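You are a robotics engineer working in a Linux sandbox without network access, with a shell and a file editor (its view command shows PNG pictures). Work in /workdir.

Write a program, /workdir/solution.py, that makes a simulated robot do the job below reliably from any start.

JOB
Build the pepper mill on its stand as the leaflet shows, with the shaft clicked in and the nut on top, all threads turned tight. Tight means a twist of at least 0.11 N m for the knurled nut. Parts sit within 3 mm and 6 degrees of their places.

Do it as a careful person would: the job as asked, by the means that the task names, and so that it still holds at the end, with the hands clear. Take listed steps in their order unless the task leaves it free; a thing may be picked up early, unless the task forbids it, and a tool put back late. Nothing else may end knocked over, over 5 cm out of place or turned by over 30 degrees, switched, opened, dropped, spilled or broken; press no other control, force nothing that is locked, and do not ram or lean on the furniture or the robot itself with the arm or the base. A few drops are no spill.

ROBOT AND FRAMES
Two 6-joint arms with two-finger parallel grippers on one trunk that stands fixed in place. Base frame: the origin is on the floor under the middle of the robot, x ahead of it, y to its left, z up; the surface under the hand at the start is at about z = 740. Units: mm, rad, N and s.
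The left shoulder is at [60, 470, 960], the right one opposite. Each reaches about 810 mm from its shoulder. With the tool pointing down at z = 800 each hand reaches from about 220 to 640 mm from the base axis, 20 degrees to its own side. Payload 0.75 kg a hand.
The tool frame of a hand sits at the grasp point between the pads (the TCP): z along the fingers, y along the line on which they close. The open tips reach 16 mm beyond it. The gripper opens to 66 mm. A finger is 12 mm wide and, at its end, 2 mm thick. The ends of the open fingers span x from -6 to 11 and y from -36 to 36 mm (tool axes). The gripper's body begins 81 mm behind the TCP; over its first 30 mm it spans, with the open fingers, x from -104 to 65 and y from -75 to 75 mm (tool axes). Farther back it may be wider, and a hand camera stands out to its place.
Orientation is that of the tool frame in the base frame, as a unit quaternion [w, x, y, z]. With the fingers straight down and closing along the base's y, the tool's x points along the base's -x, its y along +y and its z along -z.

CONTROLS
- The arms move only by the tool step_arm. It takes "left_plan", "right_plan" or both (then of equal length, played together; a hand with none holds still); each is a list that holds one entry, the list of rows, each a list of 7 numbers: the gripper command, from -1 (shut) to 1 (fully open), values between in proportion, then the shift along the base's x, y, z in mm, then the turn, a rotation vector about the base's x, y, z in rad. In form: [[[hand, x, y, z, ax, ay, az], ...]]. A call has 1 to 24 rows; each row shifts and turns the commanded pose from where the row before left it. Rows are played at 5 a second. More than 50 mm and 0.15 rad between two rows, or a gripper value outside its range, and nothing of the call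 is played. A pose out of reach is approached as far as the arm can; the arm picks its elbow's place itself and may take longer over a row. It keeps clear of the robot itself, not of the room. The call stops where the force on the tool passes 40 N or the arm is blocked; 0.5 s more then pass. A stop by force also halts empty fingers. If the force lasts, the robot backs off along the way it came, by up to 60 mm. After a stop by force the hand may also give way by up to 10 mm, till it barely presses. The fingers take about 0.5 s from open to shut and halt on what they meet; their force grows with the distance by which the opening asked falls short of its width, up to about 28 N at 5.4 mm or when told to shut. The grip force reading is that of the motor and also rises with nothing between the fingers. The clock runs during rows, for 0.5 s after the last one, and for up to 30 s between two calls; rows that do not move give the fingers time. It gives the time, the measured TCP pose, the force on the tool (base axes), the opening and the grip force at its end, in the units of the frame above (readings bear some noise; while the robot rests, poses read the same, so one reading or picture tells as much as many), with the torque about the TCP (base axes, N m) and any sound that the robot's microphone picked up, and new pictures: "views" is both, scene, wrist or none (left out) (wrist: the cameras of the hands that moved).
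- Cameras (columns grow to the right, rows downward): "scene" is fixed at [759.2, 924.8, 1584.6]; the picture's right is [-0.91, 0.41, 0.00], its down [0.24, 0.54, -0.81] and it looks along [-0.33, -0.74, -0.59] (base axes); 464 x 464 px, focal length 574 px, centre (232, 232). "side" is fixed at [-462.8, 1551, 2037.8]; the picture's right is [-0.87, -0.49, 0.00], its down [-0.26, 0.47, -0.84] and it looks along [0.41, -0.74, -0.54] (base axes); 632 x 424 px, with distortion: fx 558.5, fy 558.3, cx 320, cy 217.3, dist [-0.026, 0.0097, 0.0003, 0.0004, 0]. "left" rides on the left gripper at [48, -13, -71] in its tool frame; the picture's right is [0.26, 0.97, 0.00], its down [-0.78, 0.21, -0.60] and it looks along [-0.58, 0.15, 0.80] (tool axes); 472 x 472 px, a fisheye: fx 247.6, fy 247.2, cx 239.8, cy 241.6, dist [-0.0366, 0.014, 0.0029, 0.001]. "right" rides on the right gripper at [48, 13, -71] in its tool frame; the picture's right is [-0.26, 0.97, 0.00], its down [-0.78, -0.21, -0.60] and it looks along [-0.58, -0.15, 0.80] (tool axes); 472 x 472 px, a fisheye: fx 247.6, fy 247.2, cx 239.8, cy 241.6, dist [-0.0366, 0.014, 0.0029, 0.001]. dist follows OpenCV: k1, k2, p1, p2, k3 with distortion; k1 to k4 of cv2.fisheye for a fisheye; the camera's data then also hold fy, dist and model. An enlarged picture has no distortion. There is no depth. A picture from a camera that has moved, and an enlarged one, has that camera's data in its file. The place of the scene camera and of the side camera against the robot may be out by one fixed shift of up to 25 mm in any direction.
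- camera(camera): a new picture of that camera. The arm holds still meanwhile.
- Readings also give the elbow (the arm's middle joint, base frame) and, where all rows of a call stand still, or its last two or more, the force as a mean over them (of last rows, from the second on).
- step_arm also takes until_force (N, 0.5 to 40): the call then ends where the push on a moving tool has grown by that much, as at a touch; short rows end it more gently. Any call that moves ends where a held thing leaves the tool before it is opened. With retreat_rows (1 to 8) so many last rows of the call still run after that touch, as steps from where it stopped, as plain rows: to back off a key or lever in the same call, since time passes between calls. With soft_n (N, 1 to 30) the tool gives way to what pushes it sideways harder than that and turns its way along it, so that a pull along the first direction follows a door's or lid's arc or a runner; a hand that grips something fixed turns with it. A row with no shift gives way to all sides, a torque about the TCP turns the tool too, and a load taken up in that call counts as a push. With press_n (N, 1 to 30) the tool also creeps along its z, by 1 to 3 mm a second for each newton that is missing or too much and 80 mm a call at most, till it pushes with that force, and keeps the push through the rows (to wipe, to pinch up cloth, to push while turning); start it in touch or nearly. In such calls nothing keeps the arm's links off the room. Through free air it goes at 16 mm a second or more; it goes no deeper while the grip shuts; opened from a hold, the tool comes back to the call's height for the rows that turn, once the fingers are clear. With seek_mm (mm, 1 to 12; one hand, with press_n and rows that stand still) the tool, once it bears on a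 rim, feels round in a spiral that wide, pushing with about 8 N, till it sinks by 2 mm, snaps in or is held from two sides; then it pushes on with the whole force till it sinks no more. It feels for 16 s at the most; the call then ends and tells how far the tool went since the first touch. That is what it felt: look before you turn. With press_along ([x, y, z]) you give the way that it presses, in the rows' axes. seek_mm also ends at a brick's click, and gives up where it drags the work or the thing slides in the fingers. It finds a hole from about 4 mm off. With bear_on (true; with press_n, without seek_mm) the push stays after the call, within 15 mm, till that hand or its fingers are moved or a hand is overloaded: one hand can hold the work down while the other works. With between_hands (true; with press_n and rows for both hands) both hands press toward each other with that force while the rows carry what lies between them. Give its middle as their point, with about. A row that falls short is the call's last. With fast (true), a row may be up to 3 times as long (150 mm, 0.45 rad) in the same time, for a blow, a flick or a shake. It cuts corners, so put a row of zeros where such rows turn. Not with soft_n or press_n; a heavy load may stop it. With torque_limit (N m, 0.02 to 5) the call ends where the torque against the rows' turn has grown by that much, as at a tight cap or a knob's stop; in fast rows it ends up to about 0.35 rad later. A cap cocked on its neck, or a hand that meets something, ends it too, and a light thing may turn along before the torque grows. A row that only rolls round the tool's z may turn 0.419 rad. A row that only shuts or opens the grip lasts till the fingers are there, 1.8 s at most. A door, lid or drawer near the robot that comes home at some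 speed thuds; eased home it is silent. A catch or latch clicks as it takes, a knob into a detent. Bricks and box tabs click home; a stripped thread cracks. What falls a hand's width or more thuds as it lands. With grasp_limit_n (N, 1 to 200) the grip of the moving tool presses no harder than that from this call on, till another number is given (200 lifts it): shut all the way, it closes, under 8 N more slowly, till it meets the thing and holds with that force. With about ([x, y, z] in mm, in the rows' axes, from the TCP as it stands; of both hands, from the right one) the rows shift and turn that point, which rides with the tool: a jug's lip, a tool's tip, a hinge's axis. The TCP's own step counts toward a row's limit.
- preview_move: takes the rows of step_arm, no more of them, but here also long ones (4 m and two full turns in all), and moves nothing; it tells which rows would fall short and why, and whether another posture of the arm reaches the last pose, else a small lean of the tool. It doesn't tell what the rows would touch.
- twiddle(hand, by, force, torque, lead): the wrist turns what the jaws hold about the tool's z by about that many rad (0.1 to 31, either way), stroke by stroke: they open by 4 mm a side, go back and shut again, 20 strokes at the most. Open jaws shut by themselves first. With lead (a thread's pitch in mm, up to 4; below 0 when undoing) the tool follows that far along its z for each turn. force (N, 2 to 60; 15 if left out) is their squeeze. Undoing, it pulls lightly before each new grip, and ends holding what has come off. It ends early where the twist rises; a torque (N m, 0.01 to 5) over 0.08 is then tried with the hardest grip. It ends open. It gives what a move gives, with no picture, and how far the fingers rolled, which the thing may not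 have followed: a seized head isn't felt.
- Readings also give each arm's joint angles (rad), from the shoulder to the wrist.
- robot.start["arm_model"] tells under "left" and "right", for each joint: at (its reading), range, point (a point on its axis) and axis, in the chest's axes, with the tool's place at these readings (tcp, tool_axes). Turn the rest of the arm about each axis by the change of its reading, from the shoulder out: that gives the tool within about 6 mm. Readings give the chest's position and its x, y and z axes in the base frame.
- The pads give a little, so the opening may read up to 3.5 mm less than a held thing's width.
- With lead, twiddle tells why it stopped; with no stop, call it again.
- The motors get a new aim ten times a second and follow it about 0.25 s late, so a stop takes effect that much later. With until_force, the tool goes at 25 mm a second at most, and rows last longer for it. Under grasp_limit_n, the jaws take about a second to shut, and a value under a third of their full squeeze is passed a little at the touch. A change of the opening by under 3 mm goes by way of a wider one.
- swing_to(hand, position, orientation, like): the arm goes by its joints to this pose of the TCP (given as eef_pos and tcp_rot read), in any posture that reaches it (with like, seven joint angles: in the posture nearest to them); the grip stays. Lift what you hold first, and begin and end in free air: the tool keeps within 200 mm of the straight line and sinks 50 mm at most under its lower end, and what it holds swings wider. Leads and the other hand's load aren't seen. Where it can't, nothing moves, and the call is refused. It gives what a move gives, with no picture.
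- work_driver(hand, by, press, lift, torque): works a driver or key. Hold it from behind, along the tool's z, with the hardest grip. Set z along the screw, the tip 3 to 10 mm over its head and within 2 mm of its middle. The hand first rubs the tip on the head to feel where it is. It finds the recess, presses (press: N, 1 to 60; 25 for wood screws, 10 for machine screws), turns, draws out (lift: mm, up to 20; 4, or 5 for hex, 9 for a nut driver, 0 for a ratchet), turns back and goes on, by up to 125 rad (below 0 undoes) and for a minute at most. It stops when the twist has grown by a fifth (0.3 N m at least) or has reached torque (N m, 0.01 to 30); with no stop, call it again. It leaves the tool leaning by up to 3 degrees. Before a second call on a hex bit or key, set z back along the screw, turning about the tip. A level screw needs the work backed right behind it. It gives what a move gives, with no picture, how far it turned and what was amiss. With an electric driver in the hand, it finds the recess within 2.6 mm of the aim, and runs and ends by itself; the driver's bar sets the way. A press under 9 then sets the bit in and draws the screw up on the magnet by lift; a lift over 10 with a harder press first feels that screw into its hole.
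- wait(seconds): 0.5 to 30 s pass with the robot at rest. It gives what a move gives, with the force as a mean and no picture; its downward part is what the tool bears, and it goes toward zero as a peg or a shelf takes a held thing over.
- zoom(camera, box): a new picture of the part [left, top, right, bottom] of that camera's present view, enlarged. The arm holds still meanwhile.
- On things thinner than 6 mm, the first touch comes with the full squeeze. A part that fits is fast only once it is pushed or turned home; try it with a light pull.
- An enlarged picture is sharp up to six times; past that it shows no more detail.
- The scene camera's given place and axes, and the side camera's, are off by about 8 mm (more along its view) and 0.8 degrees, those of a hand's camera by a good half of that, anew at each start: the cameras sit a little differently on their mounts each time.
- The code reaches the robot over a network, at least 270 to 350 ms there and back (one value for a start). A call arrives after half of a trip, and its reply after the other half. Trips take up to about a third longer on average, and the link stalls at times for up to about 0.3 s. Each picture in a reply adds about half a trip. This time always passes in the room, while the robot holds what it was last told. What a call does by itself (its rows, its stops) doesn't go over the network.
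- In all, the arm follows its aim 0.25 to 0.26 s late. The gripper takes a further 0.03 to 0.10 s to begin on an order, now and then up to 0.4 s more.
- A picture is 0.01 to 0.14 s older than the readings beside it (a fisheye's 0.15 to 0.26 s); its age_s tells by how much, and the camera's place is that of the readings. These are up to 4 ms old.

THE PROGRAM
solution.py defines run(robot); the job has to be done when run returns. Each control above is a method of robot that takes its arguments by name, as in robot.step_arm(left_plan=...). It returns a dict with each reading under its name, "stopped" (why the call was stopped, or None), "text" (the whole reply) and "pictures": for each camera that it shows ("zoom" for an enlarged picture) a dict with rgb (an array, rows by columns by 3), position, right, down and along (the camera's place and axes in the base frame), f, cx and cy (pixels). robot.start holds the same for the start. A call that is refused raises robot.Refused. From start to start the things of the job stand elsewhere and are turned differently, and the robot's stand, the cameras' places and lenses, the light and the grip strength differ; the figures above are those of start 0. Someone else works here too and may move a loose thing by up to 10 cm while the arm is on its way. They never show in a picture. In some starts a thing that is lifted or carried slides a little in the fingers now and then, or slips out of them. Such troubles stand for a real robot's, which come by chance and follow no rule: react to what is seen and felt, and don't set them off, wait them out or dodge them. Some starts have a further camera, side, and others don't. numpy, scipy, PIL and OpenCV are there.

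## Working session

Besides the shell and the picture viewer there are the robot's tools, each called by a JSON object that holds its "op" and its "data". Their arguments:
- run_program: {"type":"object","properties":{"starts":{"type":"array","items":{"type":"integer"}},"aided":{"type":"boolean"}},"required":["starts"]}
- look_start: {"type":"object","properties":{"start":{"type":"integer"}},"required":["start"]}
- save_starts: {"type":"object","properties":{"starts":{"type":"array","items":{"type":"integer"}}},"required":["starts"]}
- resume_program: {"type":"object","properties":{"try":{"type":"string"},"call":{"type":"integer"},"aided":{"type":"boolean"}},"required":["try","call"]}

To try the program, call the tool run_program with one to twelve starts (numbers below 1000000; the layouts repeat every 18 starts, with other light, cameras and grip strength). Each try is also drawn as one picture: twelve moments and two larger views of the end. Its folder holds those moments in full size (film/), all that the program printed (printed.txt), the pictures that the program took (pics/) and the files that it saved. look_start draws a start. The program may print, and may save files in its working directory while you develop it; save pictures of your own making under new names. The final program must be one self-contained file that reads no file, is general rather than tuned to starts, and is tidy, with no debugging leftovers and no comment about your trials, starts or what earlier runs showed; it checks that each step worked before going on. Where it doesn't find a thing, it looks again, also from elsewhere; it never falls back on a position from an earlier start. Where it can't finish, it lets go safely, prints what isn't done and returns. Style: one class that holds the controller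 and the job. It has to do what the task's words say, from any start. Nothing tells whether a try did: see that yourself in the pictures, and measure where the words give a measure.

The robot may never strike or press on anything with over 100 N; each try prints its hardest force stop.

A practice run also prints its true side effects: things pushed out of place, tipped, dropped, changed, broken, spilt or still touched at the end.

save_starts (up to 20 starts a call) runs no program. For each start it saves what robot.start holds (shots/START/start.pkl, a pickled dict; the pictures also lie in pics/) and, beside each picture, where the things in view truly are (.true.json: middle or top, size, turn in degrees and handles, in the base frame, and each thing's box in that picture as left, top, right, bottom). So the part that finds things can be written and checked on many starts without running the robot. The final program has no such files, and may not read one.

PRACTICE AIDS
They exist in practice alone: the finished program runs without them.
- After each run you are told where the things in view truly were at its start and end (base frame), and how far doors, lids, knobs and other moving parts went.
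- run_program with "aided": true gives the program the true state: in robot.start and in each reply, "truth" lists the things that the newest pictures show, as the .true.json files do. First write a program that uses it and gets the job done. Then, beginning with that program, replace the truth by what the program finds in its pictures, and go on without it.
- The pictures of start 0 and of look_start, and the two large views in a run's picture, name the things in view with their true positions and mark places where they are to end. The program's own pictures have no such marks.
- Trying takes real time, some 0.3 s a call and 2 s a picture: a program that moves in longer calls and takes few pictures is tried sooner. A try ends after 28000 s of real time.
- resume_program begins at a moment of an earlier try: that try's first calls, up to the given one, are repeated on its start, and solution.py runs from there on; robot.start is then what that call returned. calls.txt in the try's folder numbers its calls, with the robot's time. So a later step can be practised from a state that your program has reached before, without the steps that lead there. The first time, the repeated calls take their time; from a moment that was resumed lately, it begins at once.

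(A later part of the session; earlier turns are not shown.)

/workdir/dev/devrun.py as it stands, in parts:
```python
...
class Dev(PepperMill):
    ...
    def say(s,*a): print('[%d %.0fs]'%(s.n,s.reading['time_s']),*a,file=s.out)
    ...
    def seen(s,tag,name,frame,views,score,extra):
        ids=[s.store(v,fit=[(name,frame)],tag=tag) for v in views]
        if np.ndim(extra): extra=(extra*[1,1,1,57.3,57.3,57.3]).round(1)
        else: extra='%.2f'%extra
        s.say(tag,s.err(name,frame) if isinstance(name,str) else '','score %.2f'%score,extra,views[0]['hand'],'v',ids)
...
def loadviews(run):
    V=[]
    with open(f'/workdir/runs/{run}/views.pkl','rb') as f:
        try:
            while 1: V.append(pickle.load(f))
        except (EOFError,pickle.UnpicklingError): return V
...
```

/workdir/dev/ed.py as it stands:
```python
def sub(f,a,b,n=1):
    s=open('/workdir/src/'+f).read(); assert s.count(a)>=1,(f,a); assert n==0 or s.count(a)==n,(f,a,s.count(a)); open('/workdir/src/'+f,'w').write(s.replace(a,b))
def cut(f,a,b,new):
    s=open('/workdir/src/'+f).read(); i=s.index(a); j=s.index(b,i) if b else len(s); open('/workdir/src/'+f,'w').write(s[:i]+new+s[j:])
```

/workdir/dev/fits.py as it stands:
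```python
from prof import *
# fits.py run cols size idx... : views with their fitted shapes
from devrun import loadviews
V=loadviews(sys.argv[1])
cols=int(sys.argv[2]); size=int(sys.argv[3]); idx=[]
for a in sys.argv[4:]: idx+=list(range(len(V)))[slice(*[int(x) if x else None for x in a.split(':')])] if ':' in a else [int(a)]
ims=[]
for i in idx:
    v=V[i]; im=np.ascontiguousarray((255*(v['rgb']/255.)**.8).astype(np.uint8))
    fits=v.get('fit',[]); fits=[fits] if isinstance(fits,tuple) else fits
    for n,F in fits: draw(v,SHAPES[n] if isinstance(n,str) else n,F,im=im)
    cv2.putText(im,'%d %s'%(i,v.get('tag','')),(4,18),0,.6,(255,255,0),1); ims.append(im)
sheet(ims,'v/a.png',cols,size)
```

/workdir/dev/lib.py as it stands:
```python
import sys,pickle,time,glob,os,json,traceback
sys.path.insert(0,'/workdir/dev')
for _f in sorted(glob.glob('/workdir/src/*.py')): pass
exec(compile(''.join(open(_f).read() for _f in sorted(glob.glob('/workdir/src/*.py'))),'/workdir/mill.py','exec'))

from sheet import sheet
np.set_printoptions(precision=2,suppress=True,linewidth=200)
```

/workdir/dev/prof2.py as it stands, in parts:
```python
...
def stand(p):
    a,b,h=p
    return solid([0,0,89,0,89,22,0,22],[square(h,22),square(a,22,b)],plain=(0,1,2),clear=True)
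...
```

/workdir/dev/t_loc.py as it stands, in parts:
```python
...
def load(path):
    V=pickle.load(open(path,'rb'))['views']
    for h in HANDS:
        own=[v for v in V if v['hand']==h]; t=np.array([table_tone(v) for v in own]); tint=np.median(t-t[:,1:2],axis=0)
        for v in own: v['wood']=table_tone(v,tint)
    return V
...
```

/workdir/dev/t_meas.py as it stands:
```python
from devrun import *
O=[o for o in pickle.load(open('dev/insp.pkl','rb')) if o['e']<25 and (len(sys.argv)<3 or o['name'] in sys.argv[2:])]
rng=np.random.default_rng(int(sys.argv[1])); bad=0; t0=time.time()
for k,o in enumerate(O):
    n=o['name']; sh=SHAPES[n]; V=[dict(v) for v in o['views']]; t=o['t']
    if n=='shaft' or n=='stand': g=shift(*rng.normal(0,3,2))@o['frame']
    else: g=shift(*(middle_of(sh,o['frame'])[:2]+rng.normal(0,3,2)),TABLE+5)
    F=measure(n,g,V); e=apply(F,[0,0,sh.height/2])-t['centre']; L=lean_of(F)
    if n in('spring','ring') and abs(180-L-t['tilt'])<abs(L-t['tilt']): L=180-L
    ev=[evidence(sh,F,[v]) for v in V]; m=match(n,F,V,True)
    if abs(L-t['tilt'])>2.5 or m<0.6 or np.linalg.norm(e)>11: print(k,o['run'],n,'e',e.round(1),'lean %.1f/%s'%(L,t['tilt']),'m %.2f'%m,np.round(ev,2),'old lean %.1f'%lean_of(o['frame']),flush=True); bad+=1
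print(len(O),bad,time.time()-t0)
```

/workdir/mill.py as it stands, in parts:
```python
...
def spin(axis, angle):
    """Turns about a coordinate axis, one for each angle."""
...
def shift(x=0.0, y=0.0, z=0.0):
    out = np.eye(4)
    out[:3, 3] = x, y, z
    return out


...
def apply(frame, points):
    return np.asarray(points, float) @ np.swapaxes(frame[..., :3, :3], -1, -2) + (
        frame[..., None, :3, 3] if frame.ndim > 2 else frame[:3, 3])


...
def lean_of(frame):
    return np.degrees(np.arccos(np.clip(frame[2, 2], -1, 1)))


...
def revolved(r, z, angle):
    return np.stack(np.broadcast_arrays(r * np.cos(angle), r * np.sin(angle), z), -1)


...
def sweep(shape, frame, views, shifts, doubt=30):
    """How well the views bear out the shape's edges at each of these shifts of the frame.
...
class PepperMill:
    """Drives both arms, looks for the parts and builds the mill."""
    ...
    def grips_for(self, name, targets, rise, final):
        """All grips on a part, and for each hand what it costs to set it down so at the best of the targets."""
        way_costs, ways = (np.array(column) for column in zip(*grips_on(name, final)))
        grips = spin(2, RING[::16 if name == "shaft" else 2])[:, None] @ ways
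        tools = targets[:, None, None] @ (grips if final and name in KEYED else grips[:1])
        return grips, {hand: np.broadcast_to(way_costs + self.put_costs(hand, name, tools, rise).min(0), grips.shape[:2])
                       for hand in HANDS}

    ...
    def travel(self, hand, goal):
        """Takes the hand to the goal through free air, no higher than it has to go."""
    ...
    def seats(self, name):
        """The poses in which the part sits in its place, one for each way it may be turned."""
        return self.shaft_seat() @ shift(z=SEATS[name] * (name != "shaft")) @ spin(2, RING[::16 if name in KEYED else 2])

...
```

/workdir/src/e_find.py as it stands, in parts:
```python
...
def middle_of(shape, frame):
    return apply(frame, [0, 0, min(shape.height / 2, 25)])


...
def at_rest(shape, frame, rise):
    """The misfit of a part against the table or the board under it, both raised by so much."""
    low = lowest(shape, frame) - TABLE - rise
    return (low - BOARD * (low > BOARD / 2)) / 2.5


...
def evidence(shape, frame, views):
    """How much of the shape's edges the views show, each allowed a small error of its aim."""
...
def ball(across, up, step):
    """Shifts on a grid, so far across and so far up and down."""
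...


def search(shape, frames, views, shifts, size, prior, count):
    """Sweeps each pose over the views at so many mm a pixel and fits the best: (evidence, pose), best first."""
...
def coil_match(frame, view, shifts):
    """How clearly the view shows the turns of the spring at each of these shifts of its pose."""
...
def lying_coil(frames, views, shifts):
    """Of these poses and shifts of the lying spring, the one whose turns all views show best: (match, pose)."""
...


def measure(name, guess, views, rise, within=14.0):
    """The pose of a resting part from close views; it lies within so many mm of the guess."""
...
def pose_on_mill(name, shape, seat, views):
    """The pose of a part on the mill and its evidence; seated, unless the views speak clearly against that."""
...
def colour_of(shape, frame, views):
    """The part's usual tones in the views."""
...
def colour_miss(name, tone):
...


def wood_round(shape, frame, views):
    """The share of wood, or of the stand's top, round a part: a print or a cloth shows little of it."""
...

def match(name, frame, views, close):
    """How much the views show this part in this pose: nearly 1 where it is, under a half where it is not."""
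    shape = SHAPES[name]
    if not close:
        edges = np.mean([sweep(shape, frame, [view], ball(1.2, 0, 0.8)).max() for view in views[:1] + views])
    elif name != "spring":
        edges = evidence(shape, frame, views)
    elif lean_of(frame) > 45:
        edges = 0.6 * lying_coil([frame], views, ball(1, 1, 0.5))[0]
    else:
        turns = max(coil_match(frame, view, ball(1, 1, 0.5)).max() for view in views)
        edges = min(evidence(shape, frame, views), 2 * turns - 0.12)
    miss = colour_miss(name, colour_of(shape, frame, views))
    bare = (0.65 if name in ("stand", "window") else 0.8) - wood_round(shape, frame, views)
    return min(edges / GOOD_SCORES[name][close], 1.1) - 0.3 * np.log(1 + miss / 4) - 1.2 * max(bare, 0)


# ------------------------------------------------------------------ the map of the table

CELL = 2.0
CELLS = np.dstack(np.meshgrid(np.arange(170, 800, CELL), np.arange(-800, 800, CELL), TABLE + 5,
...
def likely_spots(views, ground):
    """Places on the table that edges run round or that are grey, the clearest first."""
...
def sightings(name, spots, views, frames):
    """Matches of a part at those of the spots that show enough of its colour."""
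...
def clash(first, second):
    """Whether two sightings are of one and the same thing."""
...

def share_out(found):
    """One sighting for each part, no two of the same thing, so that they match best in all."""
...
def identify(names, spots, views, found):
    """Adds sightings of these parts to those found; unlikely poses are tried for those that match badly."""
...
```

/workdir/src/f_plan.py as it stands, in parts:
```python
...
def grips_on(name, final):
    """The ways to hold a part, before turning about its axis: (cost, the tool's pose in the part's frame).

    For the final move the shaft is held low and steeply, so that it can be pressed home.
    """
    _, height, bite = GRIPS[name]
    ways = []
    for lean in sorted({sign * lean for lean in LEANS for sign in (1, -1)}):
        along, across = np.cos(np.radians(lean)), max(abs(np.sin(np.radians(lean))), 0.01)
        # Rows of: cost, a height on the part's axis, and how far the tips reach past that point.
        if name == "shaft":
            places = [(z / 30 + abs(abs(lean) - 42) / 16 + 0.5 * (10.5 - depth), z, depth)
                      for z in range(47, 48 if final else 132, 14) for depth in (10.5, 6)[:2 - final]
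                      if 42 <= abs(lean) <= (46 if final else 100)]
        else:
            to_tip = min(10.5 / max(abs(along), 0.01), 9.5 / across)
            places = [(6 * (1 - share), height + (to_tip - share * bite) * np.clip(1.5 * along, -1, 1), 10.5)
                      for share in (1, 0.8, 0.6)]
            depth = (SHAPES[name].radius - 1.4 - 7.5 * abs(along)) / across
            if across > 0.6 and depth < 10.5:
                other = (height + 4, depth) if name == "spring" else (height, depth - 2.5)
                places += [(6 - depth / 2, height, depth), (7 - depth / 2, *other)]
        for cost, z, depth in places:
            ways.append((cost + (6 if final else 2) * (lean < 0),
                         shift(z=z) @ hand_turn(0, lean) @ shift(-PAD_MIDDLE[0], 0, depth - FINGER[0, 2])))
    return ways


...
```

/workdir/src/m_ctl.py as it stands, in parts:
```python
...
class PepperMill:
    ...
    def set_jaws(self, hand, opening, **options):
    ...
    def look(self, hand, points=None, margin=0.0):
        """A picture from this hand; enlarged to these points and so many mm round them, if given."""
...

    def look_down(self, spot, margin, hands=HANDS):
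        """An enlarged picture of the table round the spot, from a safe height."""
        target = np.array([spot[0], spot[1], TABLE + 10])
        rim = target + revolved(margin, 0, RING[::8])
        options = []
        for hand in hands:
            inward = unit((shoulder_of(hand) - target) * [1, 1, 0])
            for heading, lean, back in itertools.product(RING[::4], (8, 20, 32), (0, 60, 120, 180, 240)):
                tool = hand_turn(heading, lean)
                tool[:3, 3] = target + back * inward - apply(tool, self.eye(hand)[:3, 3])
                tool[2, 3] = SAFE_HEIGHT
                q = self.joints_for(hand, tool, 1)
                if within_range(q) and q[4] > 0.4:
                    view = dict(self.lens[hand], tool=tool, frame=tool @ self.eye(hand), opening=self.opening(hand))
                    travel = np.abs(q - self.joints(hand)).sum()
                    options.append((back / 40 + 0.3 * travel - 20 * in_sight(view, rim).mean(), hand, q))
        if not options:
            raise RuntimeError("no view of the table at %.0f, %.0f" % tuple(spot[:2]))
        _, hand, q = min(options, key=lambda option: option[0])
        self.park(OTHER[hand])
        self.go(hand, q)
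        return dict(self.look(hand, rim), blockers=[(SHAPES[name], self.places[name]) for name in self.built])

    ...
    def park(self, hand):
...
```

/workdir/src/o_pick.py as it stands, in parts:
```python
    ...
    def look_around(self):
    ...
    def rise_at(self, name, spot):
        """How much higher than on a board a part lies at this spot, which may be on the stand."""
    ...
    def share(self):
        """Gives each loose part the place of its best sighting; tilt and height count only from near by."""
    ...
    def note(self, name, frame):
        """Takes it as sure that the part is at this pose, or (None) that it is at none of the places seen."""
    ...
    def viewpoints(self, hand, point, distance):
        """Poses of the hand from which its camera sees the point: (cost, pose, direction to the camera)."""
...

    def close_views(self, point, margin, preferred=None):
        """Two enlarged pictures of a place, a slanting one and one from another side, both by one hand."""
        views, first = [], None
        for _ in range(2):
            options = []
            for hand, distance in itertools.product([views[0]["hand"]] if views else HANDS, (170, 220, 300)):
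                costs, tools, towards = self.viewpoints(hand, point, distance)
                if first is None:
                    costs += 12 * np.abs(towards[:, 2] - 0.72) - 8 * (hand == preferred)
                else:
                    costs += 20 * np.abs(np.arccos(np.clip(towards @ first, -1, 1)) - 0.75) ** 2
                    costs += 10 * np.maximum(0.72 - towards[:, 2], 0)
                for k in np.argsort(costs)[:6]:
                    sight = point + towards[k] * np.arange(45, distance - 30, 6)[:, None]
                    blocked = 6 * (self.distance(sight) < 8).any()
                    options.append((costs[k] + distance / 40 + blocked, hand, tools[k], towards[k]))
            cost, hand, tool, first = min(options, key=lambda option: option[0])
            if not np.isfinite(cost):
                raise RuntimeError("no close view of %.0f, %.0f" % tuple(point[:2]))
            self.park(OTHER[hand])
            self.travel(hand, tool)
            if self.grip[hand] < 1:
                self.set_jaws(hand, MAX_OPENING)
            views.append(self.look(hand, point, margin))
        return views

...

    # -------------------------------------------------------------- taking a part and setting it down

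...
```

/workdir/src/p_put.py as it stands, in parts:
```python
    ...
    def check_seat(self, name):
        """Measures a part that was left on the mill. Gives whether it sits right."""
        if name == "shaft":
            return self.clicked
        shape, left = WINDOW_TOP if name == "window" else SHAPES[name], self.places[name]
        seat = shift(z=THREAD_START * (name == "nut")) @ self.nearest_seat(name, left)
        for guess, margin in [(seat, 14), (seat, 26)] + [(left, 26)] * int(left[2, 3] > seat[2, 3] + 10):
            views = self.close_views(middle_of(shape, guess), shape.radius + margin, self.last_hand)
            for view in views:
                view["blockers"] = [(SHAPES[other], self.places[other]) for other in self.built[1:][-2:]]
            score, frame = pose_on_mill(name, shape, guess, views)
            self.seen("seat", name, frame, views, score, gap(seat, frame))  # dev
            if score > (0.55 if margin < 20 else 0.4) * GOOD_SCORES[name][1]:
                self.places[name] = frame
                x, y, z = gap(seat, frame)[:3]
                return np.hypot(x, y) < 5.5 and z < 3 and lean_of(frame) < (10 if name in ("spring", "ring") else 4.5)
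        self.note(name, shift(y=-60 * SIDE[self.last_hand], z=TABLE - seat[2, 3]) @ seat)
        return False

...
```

```bash
cd /workdir && cat > /tmp/e4.py <<'E'
import sys; sys.path.insert(0,'/workdir/dev')
from ed import *
cut('o_pick.py','    def close_views(','    # -------------------------------------------------------------- taking','''    def close_views(self, point, margin, preferred, blockers):
        """Two enlarged pictures of a place, a slanting one and one from another side, as far as a hand gets there."""
        views, first = [], None
        for _ in range(2):
            options = []
            for hand, distance in itertools.product([views[0]["hand"]] if views else self.free_hands(), (170, 220, 300)):
                costs, tools, towards = self.viewpoints(hand, point, distance)
                if first is None:
                    costs += 12 * np.abs(towards[:, 2] - 0.72) - 8 * (hand == preferred)
                else:
                    costs += 20 * np.abs(np.arccos(np.clip(towards @ first, -1, 1)) - 0.75) ** 2
                    costs += 10 * np.maximum(0.72 - towards[:, 2], 0)
                for k in np.argsort(costs)[:12]:
                    sight = point + towards[k] * np.arange(45, distance - 30, 6)[:, None]
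                    blocked = 12 * (self.distance(sight) < 8).any()
                    options.append((costs[k] + distance / 40 + blocked, hand, tools[k], towards[k]))
            cost, hand, tool, first = min(options, key=lambda option: option[0])
            if not np.isfinite(cost):
                break
            self.park(OTHER[hand])
            self.travel(hand, tool)
            if self.grip[hand] < 1:
                self.set_jaws(hand, MAX_OPENING)
            views.append(dict(self.look(hand, point, margin), blockers=self.outlines(blockers)))
        return views

    def inspect(self, name, preferred):
        """Measures a loose part from near by. Gives whether it is there."""
        shape, frame = SHAPES[name], self.places[name]
        spot = middle_of(shape, frame)
        rise = self.rise_at(name, spot)
        views = self.close_views(spot, shape.radius + 25 * (name != "stand"), preferred, self.built)
        if not views:
            return False
        frame = measure(name, frame, views, rise)
        score = match(name, frame, views, True)
        self.seen("inspect", name, frame, views, score, evidence(shape, frame, views))  # dev
        if score < LEAST_MATCH.get(name, 0.3):
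            return False
        if name == "spring" and lean_of(frame) > 45:
            frame = shift(z=self.table_level - TABLE - 2.5 * at_rest(shape, frame, rise)) @ frame
        self.note(name, frame)
        self.table_level = TABLE + 2.5 * at_rest(shape, frame, rise)
        return True

    def look_for(self, name, spots, views, wrong, claim):
        """Adds sightings of a part away from the wrong spots; claim weighs them against those of other parts."""
        spots = [spot + self.rise_at(name, spot) * UP for spot in spots
                 if all(np.linalg.norm((spot - other)[:2]) > 14 for other in wrong)]
        known = len(self.sightings)
        self.sightings = identify([name], spots, views, self.sightings)
        for sighting in self.sightings[known:]:
            sighting.score *= claim
        self.share()
        self.say("sightings", name, [(s.frame[:2, 3].round().tolist(), round(float(s.score), 2)) for s in sorted(self.sightings, key=lambda s: -s.score) if s.name == name][:6])  # dev

    def find(self, name, preferred=None):
        """Measures a loose part; where it is not at its last place, searches ever more widely."""
        last, wrong = middle_of(SHAPES[name], self.places[name]) if name in self.places else None, []
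        for stage in ("known", "nearby", "everywhere", "again")[2 * (last is None):]:
            if stage != "known":
                views = self.look_around() if stage != "nearby" else [
                    self.look_down(spot, 140) for spot in last + revolved(50, 0, RING[4::22])]
                spots = (last + ball(135, 0, 27) if name == "stand"
                         else list(likely_spots(views, self.ground)) + self.ground.middles)
                self.look_for(name, spots, views, *(([], 1.5) if stage == "again" else (wrong, 1)))
            for _ in range(1 if stage == "known" else 4):
                sighting = share_out(self.sightings).get(name)
                if stage != "known" and (sighting is None or sighting.score < (0.45 if stage == "nearby" else 0.25)):
                    break
                if self.inspect(name, preferred):
                    return
                if stage != "known":
                    wrong.append(middle_of(SHAPES[name], sighting.frame))
                self.sightings = [s for s in self.sightings if s.name != name or not clash(s, sighting)]
                self.share()
        raise RuntimeError("the %s is nowhere to be found" % name)

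''')
sub('m_ctl.py','    def look_down(self, spot, margin, hands=HANDS):','''    def free_hands(self):
        return [OTHER[self.held.hand]] if self.held else HANDS

    def outlines(self, names):
        return [(SCREEN if name == "shaft" else SHAPES[name], self.places[name]) for name in names]

    def look_down(self, spot, margin):''')
sub('m_ctl.py','''        options = []
        for hand in hands:''','''        options = []
        for hand in self.free_hands():''')
sub('m_ctl.py','blockers=[(SHAPES[name], self.places[name]) for name in self.built])','blockers=self.outlines(self.built))')
sub('p_put.py','''            views = self.close_views(middle_of(shape, guess), shape.radius + margin, self.last_hand)
            for view in views:
                view["blockers"] = [(SHAPES[other], self.places[other]) for other in self.built[1:][-2:]]
''','''            views = self.close_views(middle_of(shape, guess), shape.radius + margin, self.last_hand, self.built[1:][-2:])
            if not views:
                raise RuntimeError("no close view of the mill")
''')
E
python3 /tmp/e4.py; sed -i 's/F=measure(n,g,V)/F=measure(n,g,V,0)/' dev/t_meas.py; cat dev/t_relay.py | head -40
```

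```text
from devrun import *
# offline planning test from old checkpoints
class R: pass
for st in sys.argv[1:]:
    S=pickle.load(open(f'runs/013_start{st}/ready.ck','rb')); d=PepperMill.__new__(PepperMill); d.__dict__.update(S); d.table_level=TABLE; d.built=[]; d.held=None; d.tried=[]
    T=S['truth']
    for n in d.places:
        if n not in('shaft','stand'): d.places[n]=shift(*middle_of(SHAPES[n],d.places[n])[:2],T[TN[n]]['centre'][2]-SHAPES[n].height/2+(4 if 5<T[TN[n]]['tilt']<100 else 0))@(shift(z=SHAPES[n].height)@spin(0,np.pi) if T[TN[n]]['tilt']>150 else np.eye(4))
    if T['mill spring']['tilt']>80: V=[v for v in pickle.load(open('runs/014_start11/log.pkl','rb'))['views'] if 'fit' in v and v['fit'][0]=='spring']; F=d.places['spring']=measure('spring',V[0]['fit'][1],V); print(F.round(2)[:3]); d.table_level=TABLE+2.5*at_rest(SHAPES['spring'],F)
    for n in SEATS:
        t=time.process_time(); on=d.grips_for(n,d.seats(n),d.rise(n)+10,True); t1=time.process_time(); p=d.plan_pick(n,d.places[n],*on); t2=time.process_time()
        o='%s %s %.1f %s lean %.0f %s'%(st,n,p.cost,p.hand,180-lean_of(p.grip),apply(p.grip,PAD_MIDDLE).round(1))
        if not np.isfinite(p.cost):
            try:
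                p,tg=d.plan_relay(n,d.places[n],on); o+=' RELAY %.1f %s lean %.0f -> %s then %.1f (%d spots) %.0fs'%(p.cost,p.hand,180-lean_of(p.grip),tg[0][:3,2:].T.round(1).tolist(),d.plan_pick(n,tg[0],*on).cost,len(d.free_spots(n,d.places[n])),time.process_time()-t2)
            except RuntimeError as e: o+=' '+str(e)
        if 'RELAY' in o or 'no grip' in o or p.cost>9 or (st,n)==('11','spring'): print(o,flush=True)
        d.places[n]=d.seats(n)[0]; d.built.append(n)
```

```bash
cd /workdir && cat > /tmp/e5.py <<'E'
import sys; sys.path.insert(0,'/workdir/dev')
from ed import *
sub('o_pick.py','''                sighting = share_out(self.sightings).get(name)
                if stage != "known" and (sighting is None or sighting.score < (0.45 if stage == "nearby" else 0.25)):
                    break
                if self.inspect(name, preferred):
                    return
                if stage != "known":
                    wrong.append(middle_of(SHAPES[name], sighting.frame))
                self.sightings = [s for s in self.sightings if s.name != name or not clash(s, sighting)]
''','''                best = share_out(self.sightings).get(name)
                if stage != "known" and (best is None or best.score < (0.45 if stage == "nearby" else 0.25)):
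                    break
                if self.inspect(name, preferred):
                    return
                tried = SimpleNamespace(name=name, frame=self.places[name])
                wrong += [middle_of(SHAPES[name], tried.frame)] * (stage != "known")
                self.sightings = [s for s in self.sightings if s.name != name or not clash(s, tried)]
''')
E
python3 /tmp/e5.py; ls runs/*/ready.ck | tr '\n' ' '; cat > dev/t_reach.py <<'E'
from devrun import *
S=pickle.load(open('runs/029_start42/ready.ck','rb')); d=PepperMill.__new__(PepperMill); d.__dict__.update(S)
print(d.places['stand'][:3,3], {h:np.degrees(e[:6]).round(1) for h,e in d.errors.items()})
def show(x,y,yaw,names):
    d.places={'stand':shift(x,y,TABLE)@spin(2,np.radians(yaw))}; d.built=[]; o=[]
    for n in SEATS:
        if n in names:
            g,c=d.grips_for(n,d.seats(n),d.rise(n)+10,True); h=min(HANDS,key=lambda h:c[h].min()); k=np.unravel_index(c[h].argmin(),c[h].shape)
            o.append('%s %s%.0f/%d l%.0f%s z%.0f'%(n[:3],h[0],c[h].min(),sum(np.isfinite(c[h]).any(0).sum() for h in HANDS),180-lean_of(g[k]),'+-'[int(g[k][2,0]<0)],apply(g[k],PAD_MIDDLE)[2]) if np.isfinite(c[h].min()) else n[:3]+' ---')
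        d.places[n]=d.seats(n)[0]; d.built.append(n)
    return ' | '.join(o)
if __name__=='__main__':
  for x,y in((582,-17),(600,-20),(620,-20),(640,-60),(552,4),(553,77),(581,-103),(350,0),(320,0),(350,-150)):
    print(x,y,*['\n    %d %s'%(yaw,show(x,y,yaw,sys.argv[1:])) for yaw in(-4,20,45,70)])
E
python3 dev/t_reach.py shaft | tr -d '\n' | sed -E 's/([0-9]+ -?[0-9]+) +-4/\n\1 -4/g; s/ +/ /g'
```

```text
runs/013_start0/ready.ck runs/013_start1/ready.ck runs/013_start11/ready.ck runs/013_start16/ready.ck runs/013_start5/ready.ck runs/013_start7/ready.ck runs/013_start8/ready.ck runs/013_start9/ready.ck runs/021_start0/ready.ck runs/021_start16/ready.ck runs/021_start8/ready.ck runs/021_start9/ready.ck runs/029_start36/ready.ck runs/029_start38/ready.ck runs/029_start40/ready.ck runs/029_start41/ready.ck runs/029_start42/ready.ck runs/029_start43/ready.ck runs/029_start44/ready.ck runs/029_start47/ready.ck runs/029_start49/ready.ck runs/029_start55/ready.ck [585.97 -21.62 742.53] {'left': array([ 0.7, 0.3, -0.4, -0.6, -1.5, -3.9]), 'right': array([-1.3, -0.4, 0.8, 2.5, -1. , 3.9])}
582 -17 -4 sha --- 20 sha r4/6 l42+ z47 45 sha r5/9 l42+ z47 70 sha r4/10 l44+ z
47600 -20 -4 sha --- 20 sha r4/6 l44+ z47 45 sha r5/7 l42+ z47 70 sha r5/4 l46+ z
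47620 -20 -4 sha --- 20 sha r6/3 l46+ z47 45 sha r5/6 l44+ z47 70 sha ---
640 -60 -4 sha --- 20 sha r5/6 l44+ z47 45 sha r4/6 l42+ z47 70 sha ---
552 4 -4 sha l4/9 l44+ z47 20 sha l3/12 l42+ z47 45 sha r10/6 l42- z47 70 sha l3/12 l42+ z
47553 77 -4 sha l3/6 l42+ z47 20 sha l3/6 l42+ z47 45 sha l7/2 l42+ z47 70 sha l4/6 l42+ z
47581 -103 -4 sha r3/6 l42+ z47 20 sha r4/6 l42+ z47 45 sha r6/6 l42+ z47 70 sha r3/6 l42+ z
47350 0 -4 sha l3/12 l42+ z47 20 sha r2/12 l42+ z47 45 sha l3/12 l42+ z47 70 sha l2/11 l42+ z
47320 0 -4 sha l3/12 l42+ z47 20 sha r2/12 l42+ z47 45 sha r2/12 l42+ z47 70 sha l2/11 l42+ z
47350 -150 -4 sha r3/12 l42+ z47 20 sha r2/12 l42+ z47 45 sha r2/12 l42+ z47 70 sha r2/6 l42+ z47
```

```bash
cd /workdir && cat > /tmp/e6.py <<'E'
import sys; sys.path.insert(0,'/workdir/dev')
from ed import *
sub('f_plan.py','''            places = [(z / 30 + abs(abs(lean) - 42) / 16 + 0.5 * (10.5 - depth), z, depth)
                      for z in range(47, 48 if final else 132, 14) for depth in (10.5, 6)[:2 - final]
                      if 42 <= abs(lean) <= (46 if final else 100)]''','''            places = [((z / 30 + (abs(lean) - 42) / 16) * (1 + 2 * final) + 0.5 * (10.5 - depth), z, depth)
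                      for z in range(47, 104 if final else 132, 14) for depth in (10.5, 6)[:2 - final]
                      if 42 <= abs(lean) <= (80 if final else 100)]''')
sub('f_plan.py','''    For the final move the shaft is held low and steeply, so that it can be pressed home.''','''    For the final move the shaft is best held low and steeply, so that it can be pressed home.''')
E
python3 /tmp/e6.py; python3 dev/t_reach.py shaft plate head nut foot spring| sed -E 's/ +/ /g' | head -32
```

```text
[585.97 -21.62 742.53] {'left': array([ 0.7, 0.3, -0.4, -0.6, -1.5, -3.9]), 'right': array([-1.3, -0.4, 0.8, 2.5, -1. , 3.9])}
582 -17 
 -4 sha r14/19 l54+ z75 | spr r5/88 l46+ z17 | foo r4/45 l46+ z22 | pla r2/75 l46+ z17 | hea r1/117 l54+ z18 | nut r3/88 l46+ z15 
 20 sha r7/117 l42+ z47 | spr r5/93 l46+ z17 | foo r4/45 l54+ z21 | pla r2/75 l46+ z17 | hea r1/117 l54+ z18 | nut r3/88 l46+ z15 
 45 sha r8/52 l42+ z47 | spr r5/89 l44+ z18 | foo r3/43 l54+ z21 | pla r2/75 l46+ z17 | hea r1/115 l54+ z18 | nut r3/88 l46+ z15 
 70 sha r7/128 l42+ z47 | spr r5/88 l44+ z18 | foo r3/44 l54+ z21 | pla r2/74 l46+ z17 | hea r1/114 l54+ z18 | nut r3/87 l46+ z15
600 -20 
 -4 sha r19/2 l62+ z103 | spr r6/69 l46+ z17 | foo r4/36 l54+ z21 | pla r3/60 l54+ z15 | hea r2/95 l54+ z18 | nut r4/69 l46+ z15 
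 20 sha r7/84 l42+ z47 | spr r6/72 l46+ z17 | foo r4/32 l54+ z21 | pla r3/60 l54+ z15 | hea r2/94 l54+ z18 | nut r4/69 l46+ z15 
 45 sha r8/58 l42+ z47 | spr r6/69 l46+ z17 | foo r4/37 l54+ z21 | pla r3/60 l54+ z15 | hea r2/94 l54+ z18 | nut r4/69 l46+ z15 
 70 sha r9/95 l46+ z47 | spr r6/68 l46+ z17 | foo r4/37 l54+ z21 | pla r3/60 l54+ z15 | hea r2/98 l54+ z18 | nut r4/68 l46+ z15
620 -20 
 -4 sha --- | spr r8/41 l54+ z18 | foo r5/14 l54+ z21 | pla r3/47 l54+ z15 | hea r2/79 l54+ z18 | nut r5/51 l54+ z14 
 20 sha r9/61 l46+ z47 | spr r8/39 l54+ z18 | foo r5/16 l54+ z21 | pla r3/46 l54+ z15 | hea r2/77 l54+ z18 | nut r5/51 l54+ z14 
 45 sha r9/57 l44+ z47 | spr r8/43 l54+ z18 | foo r6/17 l54+ z21 | pla r3/45 l54+ z15 | hea r2/79 l62+ z17 | nut r5/50 l54+ z14 
 70 sha r14/34 l54+ z75 | spr r8/42 l54+ z18 | foo r5/16 l54+ z21 | pla r3/47 l54+ z15 | hea r2/80 l62+ z17 | nut r5/51 l54+ z14
640 -60 
 -4 sha r17/8 l62+ z89 | spr r7/37 l46+ z17 | foo r5/19 l54+ z21 | pla r3/33 l54+ z15 | hea r2/58 l54+ z18 | nut r4/44 l54+ z14 
 20 sha r8/66 l42+ z47 | spr r6/42 l46+ z17 | foo r5/20 l54+ z21 | pla r3/33 l54+ z15 | hea r2/55 l54+ z18 | nut r4/44 l54+ z14 
 45 sha r8/65 l42+ z47 | spr r6/39 l46+ z17 | foo r4/20 l54+ z21 | pla r3/36 l54+ z15 | hea r2/59 l54+ z18 | nut r4/42 l54+ z14 
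 70 sha r13/23 l54+ z75 | spr r6/37 l46+ z17 | foo r5/20 l54+ z21 | pla r3/36 l54+ z15 | hea r2/59 l54+ z18 | nut r4/42 l54+ z14
552 4 
 -4 sha l7/124 l42+ z47 | spr l5/99 l44+ z18 | foo l3/53 l54+ z21 | pla l2/93 l46+ z17 | hea l1/135 l46+ z19 | nut l2/109 l44+ z16 
 20 sha l6/130 l42+ z47 | spr l5/101 l44+ z18 | foo l3/53 l54+ z21 | pla l2/93 l46+ z17 | hea l1/135 l46+ z19 | nut l2/109 l44+ z16 
 45 sha r13/30 l42- z47 | spr l5/99 l44+ z18 | foo l3/53 l54+ z21 | pla l2/93 l46+ z17 | hea l1/135 l46+ z19 | nut l2/111 l44+ z16 
 70 sha l6/132 l42+ z47 | spr l5/102 l44+ z18 | foo l3/54 l54+ z21 | pla l2/93 l46+ z17 | hea l1/134 l46+ z19 | nut l2/110 l42+ z16
553 77 
 -4 sha l6/65 l42+ z47 | spr l4/62 l44+ z18 | foo l2/29 l54+ z21 | pla l2/78 l46+ z17 | hea l1/115 l40+ z20 | nut l2/86 l42+ z16 
 20 sha l6/70 l42+ z47 | spr l4/60 l44+ z18 | foo l2/29 l54+ z21 | pla l2/78 l46+ z17 | hea l1/115 l40+ z20 | nut l2/86 l42+ z16 
 45 sha l10/52 l42+ z47 | spr l4/69 l44+ z18 | foo l2/30 l54+ z21 | pla l2/78 l46+ z17 | hea l1/115 l40+ z20 | nut l2/86 l42+ z16 
 70 sha l7/85 l42+ z47 | spr l4/72 l44+ z18 | foo l2/32 l54+ z21 | pla l2/78 l46+ z17 | hea l1/115 l40+ z20 | nut l2/86 l42+ z16
581 -103 
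```

```bash
cd /workdir && python3 dev/fits.py 029_start47 4 390 95 98 99 107 100 101 108 118
```

```text
(no output)
```

View /workdir/v/a.png

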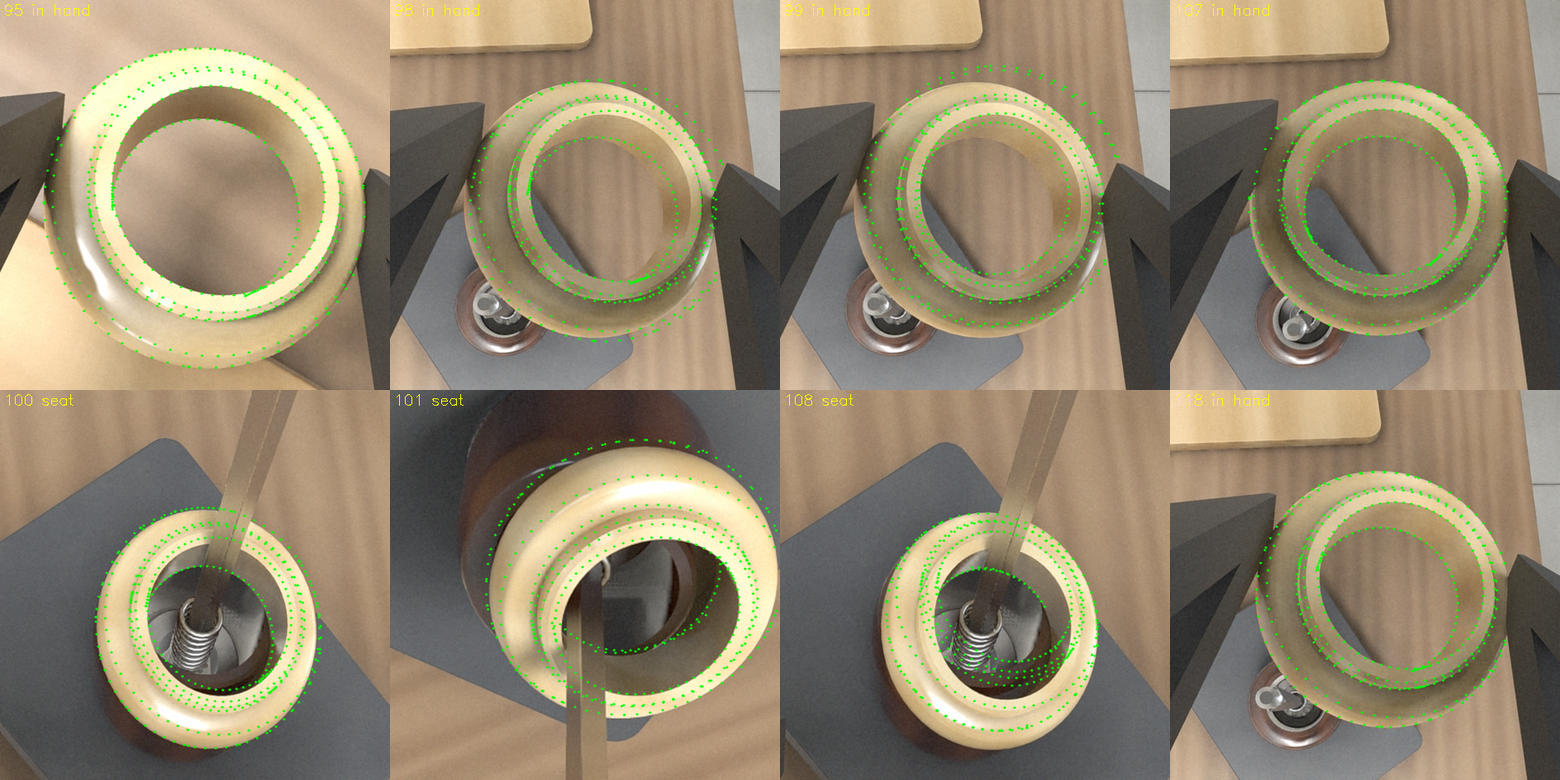

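```bash
cd /workdir && cat > dev/st_tag.py <<'E'
import re,glob,collections,numpy as np,sys
tag=sys.argv[1]; D=collections.defaultdict(list)
for f in sorted(glob.glob('/workdir/runs/0[2-9][0-9]_*/log.txt')):
    if int(f.split('/')[3][:3])<int(sys.argv[2]): continue
    for l in open(f):
        m=re.search(tag+r' (\w+) e\[([^\]]*)\] lean ([\d.]+)/(\S+).* score ([-\d.]+)',l)
        if m: D[m[1]].append('%s%s'%(m[5][1:],'' if abs(float(m[3])-float(m[4]))<3.5 and np.linalg.norm(np.array(m[2].split(),float))<13 else '(%.0f/%s)'%(float(m[3]),m[4])))
for n,a in D.items(): a.sort(); print(n,len(a),*a[:11],'..',a[len(a)//2],a[-1])
E
python3 dev/st_tag.py seat 28; echo; python3 dev/st_tag.py "in hand" 28; echo;  python3 dev/st_tag.py "grasp" 28
```

```text
nut 6 .22 .25 .25 .26 .27 .28 .. .26 .28
ring 7 .30 .31 .32 .32 .32 .32 .34 .. .32 .34
spring 7 .22 .22 .22 .23 .25 .25 .25 .. .23 .25
foot 7 .21 .21 .24 .24 .32 .34 .34 .. .24 .34
band 12 .13(4/15) .17 .18(9/13) .19 .23 .25 .27 .30 .32 .33 .36 .. .27 .36
waist 7 .24 .24 .25 .30 .32 .34 .35 .. .30 .35
window 7 .15 .18 .20 .22 .24 .25 .26 .. .22 .26
shoulder 7 .24 .26 .32 .32 .33 .33 .34 .. .32 .34
bush 7 .24 .28 .29 .29 .29 .30 .32 .. .29 .32
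plate 6 .32 .32 .33 .33 .34 .36 .. .33 .36
head 6 .17 .22 .24 .25 .26 .27 .. .25 .27

nut 18 .20 .20 .22 .23 .23 .24 .24 .24 .25 .25 .26 .. .25 .31
shaft 153 .07(4/75) .09(4/75) .12(2/7) .15 .15 .15 .16 .16 .16(5/1) .18 .19 .. .29 .39
ring 14 .36 .36 .36 .36 .37 .37 .38 .38 .38 .38 .38 .. .38 .40
spring 16 .17(85/89) .19 .19 .20 .22 .22 .23 .24 .25 .25 .25 .. .25 .30
foot 18 .32 .36 .36 .37 .37 .37 .37 .38 .38 .38 .39 .. .38 .41
band 17 .15(15/9) .21(3/9) .33 .35 .36 .37 .37 .37 .38 .38 .39 .. .38 .43
waist 16 .36 .36 .37 .37 .38 .38 .38 .39 .39 .40 .41 .. .39 .45
window 18 .18 .21 .21 .21 .23 .25 .25 .25 .26 .26 .27 .. .26 .31
shoulder 17 .36 .37 .37 .37 .38 .38 .38 .38 .39 .39 .39 .. .39 .40
bush 14 .27 .28 .29 .30 .32 .33 .33 .34 .34 .34 .34 .. .34 .37
plate 15 .05(0/124) .07(14/124) .28 .28 .28 .29 .29 .29 .29 .30 .30 .. .29 .34
head 14 .25 .27 .27 .27 .28 .28 .28 .29 .29 .29 .30 .. .29 .31

shaft 71 .03(5/97) .04(12/97) .04(94/97) .05(19/97) .06(103/108) .07(93/108) .08(110/108) .08(93/108) .09(113/108) .09(95/108) .10(83/108) .. .34 .46
ring 7 .38 .38 .38 .39 .39 .40 .41 .. .39 .41
spring 8 .26 .28 .31 .32 .32 .32 .32 .48(86/90) .. .32 .48(86/90)
foot 9 .37 .38 .39 .39 .39 .40 .41 .42 .43 .. .39 .43
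band 10 .17 .27 .35 .38 .39 .39 .40 .40 .41 .41 .. .39 .41
waist 8 .41 .41 .42 .43 .43 .44 .44 .46 .. .43 .46
window 9 .21 .28 .28 .28 .29 .30 .30 .30 .31 .. .29 .31
shoulder 8 .33 .33 .33 .35 .37 .39 .39 .39 .. .37 .39
bush 7 .29 .33 .34 .35 .36 .36 .37 .. .35 .37
plate 9 .06(62/124) .07(56/124) .33 .34 .34 .34 .35 .35 .37 .. .34 .37
head 7 .24 .28 .28 .29 .29 .31 .31 .. .29 .31
nut 9 .22 .23 .23 .23 .25 .26 .29 .36 .39 .. .25 .39
```

```bash
cd /workdir && cat > dev/t_absent.py <<'E'
from devrun import *
# fit part k at its seat in the seat views of part k-1 (absent), and the true ones: score and colour miss
import collections
names=list(SEATS); D=collections.defaultdict(lambda:[[],[]])
for run in sys.argv[1:]:
    V=[v for v in loadviews(run) if v.get('tag')=='seat']; last={}
    for a,b in zip(V[::2],V[1::2]): last[a['fit'][0][0]]=[a,b]
    for n,vs in last.items():
        F=vs[0]['fit'][0][1]; sh=WINDOW_TOP if n=='window' else SHAPES[n]
        D[n][0].append('%.2f/%.0f'%(evidence(sh,F,vs)/GOOD_SCORES[n][1],colour_miss(n,colour_of(sh,F,vs))))
        if n=='nut': continue
        m=names[names.index(n)+1]; sh=WINDOW_TOP if m=='window' else SHAPES[m]
        seat=shift(*F[:3,3])@shift(z=SEATS[m]-SEATS[n]+THREAD_START*(m=='nut'))
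        vs=[dict(v,blockers=(list(v['blockers'])+[(SHAPES[n],F)])[-2:]) for v in vs]
        sc,G=pose_on_mill(m,sh,seat,vs); x,y,z=gap(seat,G)[:3]
        D[m][1].append('%.2f/%.0f%s'%(sc/GOOD_SCORES[m][1],colour_miss(m,colour_of(sh,G,vs)),'*' if np.hypot(x,y)<5.5 and z<3 and lean_of(G)<4.5 else ''))
for n,(a,b) in D.items(): print(n,'T',*a,' ABSENT',*b)
E
python3 dev/t_absent.py 029_start36 029_start38 029_start44 > /tmp/a1 & python3 dev/t_absent.py 029_start49 029_start55 029_start47 > /tmp/a2; wait; cat /tmp/a1 /tmp/a2 | sort
```

```text
band T 0.98/4 0.70/0 1.08/2  ABSENT 0.38/31 0.27/26 0.32/36
band T 1.01/4 1.09/0 0.80/0  ABSENT 0.27/29* 0.28/25* 0.33/28
bush T 0.87/0 0.96/4 0.73/0  ABSENT 0.39/93 0.36/109 0.31/85
bush T 0.88/0 0.84/0 0.91/0  ABSENT 0.39/85* 0.30/90 0.32/85
foot T 0.95/10 0.71/7 0.63/8  ABSENT 0.31/37 0.24/34 0.25/36
foot T 0.99/8 1.00/6 0.62/7  ABSENT 0.23/34 0.22/37 0.22/37
head T 0.82/3 0.92/1 0.60/1  ABSENT 0.25/52 0.30/34 0.24/32
head T 0.85/2 0.76/1 0.91/1  ABSENT 0.25/33 0.24/31 0.19/24
nut T 1.03/0 0.90/0  ABSENT 0.34/23 0.28/103 0.27/18
nut T 1.13/0 1.01/0 1.06/1  ABSENT 0.41/31 0.22/15 0.31/92*
plate T 0.97/0 1.01/0 1.03/0  ABSENT 0.25/56* 0.31/56 0.23/58*
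plate T 0.99/0 1.08/0 0.98/0  ABSENT 0.30/56 0.36/63 0.37/57
ring T 0.79/1 0.85/1 0.84/0  ABSENT
ring T 0.83/2 0.90/0 0.81/1  ABSENT
shoulder T 1.06/4 0.85/5 0.80/7  ABSENT 0.31/13* 0.25/16 0.27/15*
shoulder T 1.08/3 1.08/6 1.13/5  ABSENT 0.30/13* 0.25/16* 0.26/16*
spring T 0.89/2 0.98/2 0.90/1  ABSENT 0.64/1 0.64/4 0.59/2*
spring T 0.91/2 1.01/1 0.88/2  ABSENT 0.64/2* 0.55/2* 0.55/3*
waist T 1.03/1 0.80/3 0.76/2  ABSENT 0.25/22* 0.26/28* 0.31/30
waist T 1.08/2 0.76/1 1.13/1  ABSENT 0.29/22* 0.26/24* 0.23/28
window T 0.93/6 0.81/1 0.98/2  ABSENT 0.42/34 0.35/30 0.32/138
window T 1.08/6 1.18/3 0.67/1  ABSENT 0.45/40 0.47/223 0.38/22
```

```bash
cd /workdir && cat > /tmp/e7.py <<'E'
import sys; sys.path.insert(0,'/workdir/dev')
from ed import *
cut('e_find.py','def match(','''

# ------------------------------------------------------------------ the map''','''def likeness(name, shape, frame, views, close=True):
    """How much the views show this part in this pose: nearly 1 where it is, under a half where it is not."""
    if not close:
        edges = np.mean([sweep(shape, frame, [view], ball(1.2, 0, 0.8)).max() for view in views[:1] + views])
    elif name != "spring":
        edges = evidence(shape, frame, views)
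    elif lean_of(frame) > 45:
        edges = 0.6 * lying_coil([frame], views, ball(1, 1, 0.5))[0]
    else:
        turns = max(coil_match(frame, view, ball(1, 1, 0.5)).max() for view in views)
        edges = min(evidence(shape, frame, views), 2 * turns - 0.12)
    miss = colour_miss(name, colour_of(shape, frame, views))
    return min(edges / GOOD_SCORES[name][close], 1.1) - 0.3 * np.log(1 + miss / 4)


def match(name, frame, views, close):
    """The same for a loose part, which must also lie on wood or on the stand."""
    lack = (0.65 if name in ("stand", "window") else 0.8) - wood_round(SHAPES[name], frame, views)
    return likeness(name, SHAPES[name], frame, views, close) - 1.2 * max(lack, 0)
''')
E
python3 /tmp/e7.py; sed -i "s#colour_miss(n,colour_of(sh,F,vs))#100*likeness(n,sh,F,vs)#; s#colour_miss(m,colour_of(sh,G,vs))#100*likeness(m,sh,G,vs)#" dev/t_absent.py; python3 dev/t_absent.py 029_start36 029_start38 029_start44 029_start40 > /tmp/a1 & python3 dev/t_absent.py 029_start49 029_start55 029_start47 > /tmp/a2; wait; cat /tmp/a1 /tmp/a2 | sort | sed -E 's#[0-9.]+/##g'
```

```text
band T 77 68 97 75  ABSENT -28 -33 -37 -34
band T 79 108 80  ABSENT -36* -31* -30
bush T 85 75 72  ABSENT -57 -64 -62
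bush T 86 84 88 87  ABSENT -54* -65 -62 -56
foot T 57 40 30 36  ABSENT -39 -43 -44 -53
foot T 66 73 32  ABSENT -45 -48 -47
head T 67 85 51  ABSENT -54 -38 -42
head T 72 68 83  ABSENT -42 -41 -39
nut T 103 88  ABSENT -24 -70 -24
nut T 109 100 102  ABSENT -25 -25 -64*
plate T 96 99 100  ABSENT -56* -50 -60* -53
plate T 96 106 95  ABSENT -51 -48 -45
ring T 69 77 83 75  ABSENT
ring T 71 89 72  ABSENT
shoulder T 86 60 50 86  ABSENT -12* -24 -20* -17*
shoulder T 89 81 87  ABSENT -13* -24* -23*
spring T 77 86 82 85  ABSENT -28 -44 -42* -25*
spring T 80 92 75  ABSENT -30* -22* -34*
waist T 97 64 62 90  ABSENT -32* -37* -33 -37*
waist T 97 68 104  ABSENT -27* -33* -39
window T 67 74 87 96  ABSENT -25 -29 -75 -56
window T 81 95 58  ABSENT -27 -75 -18
```

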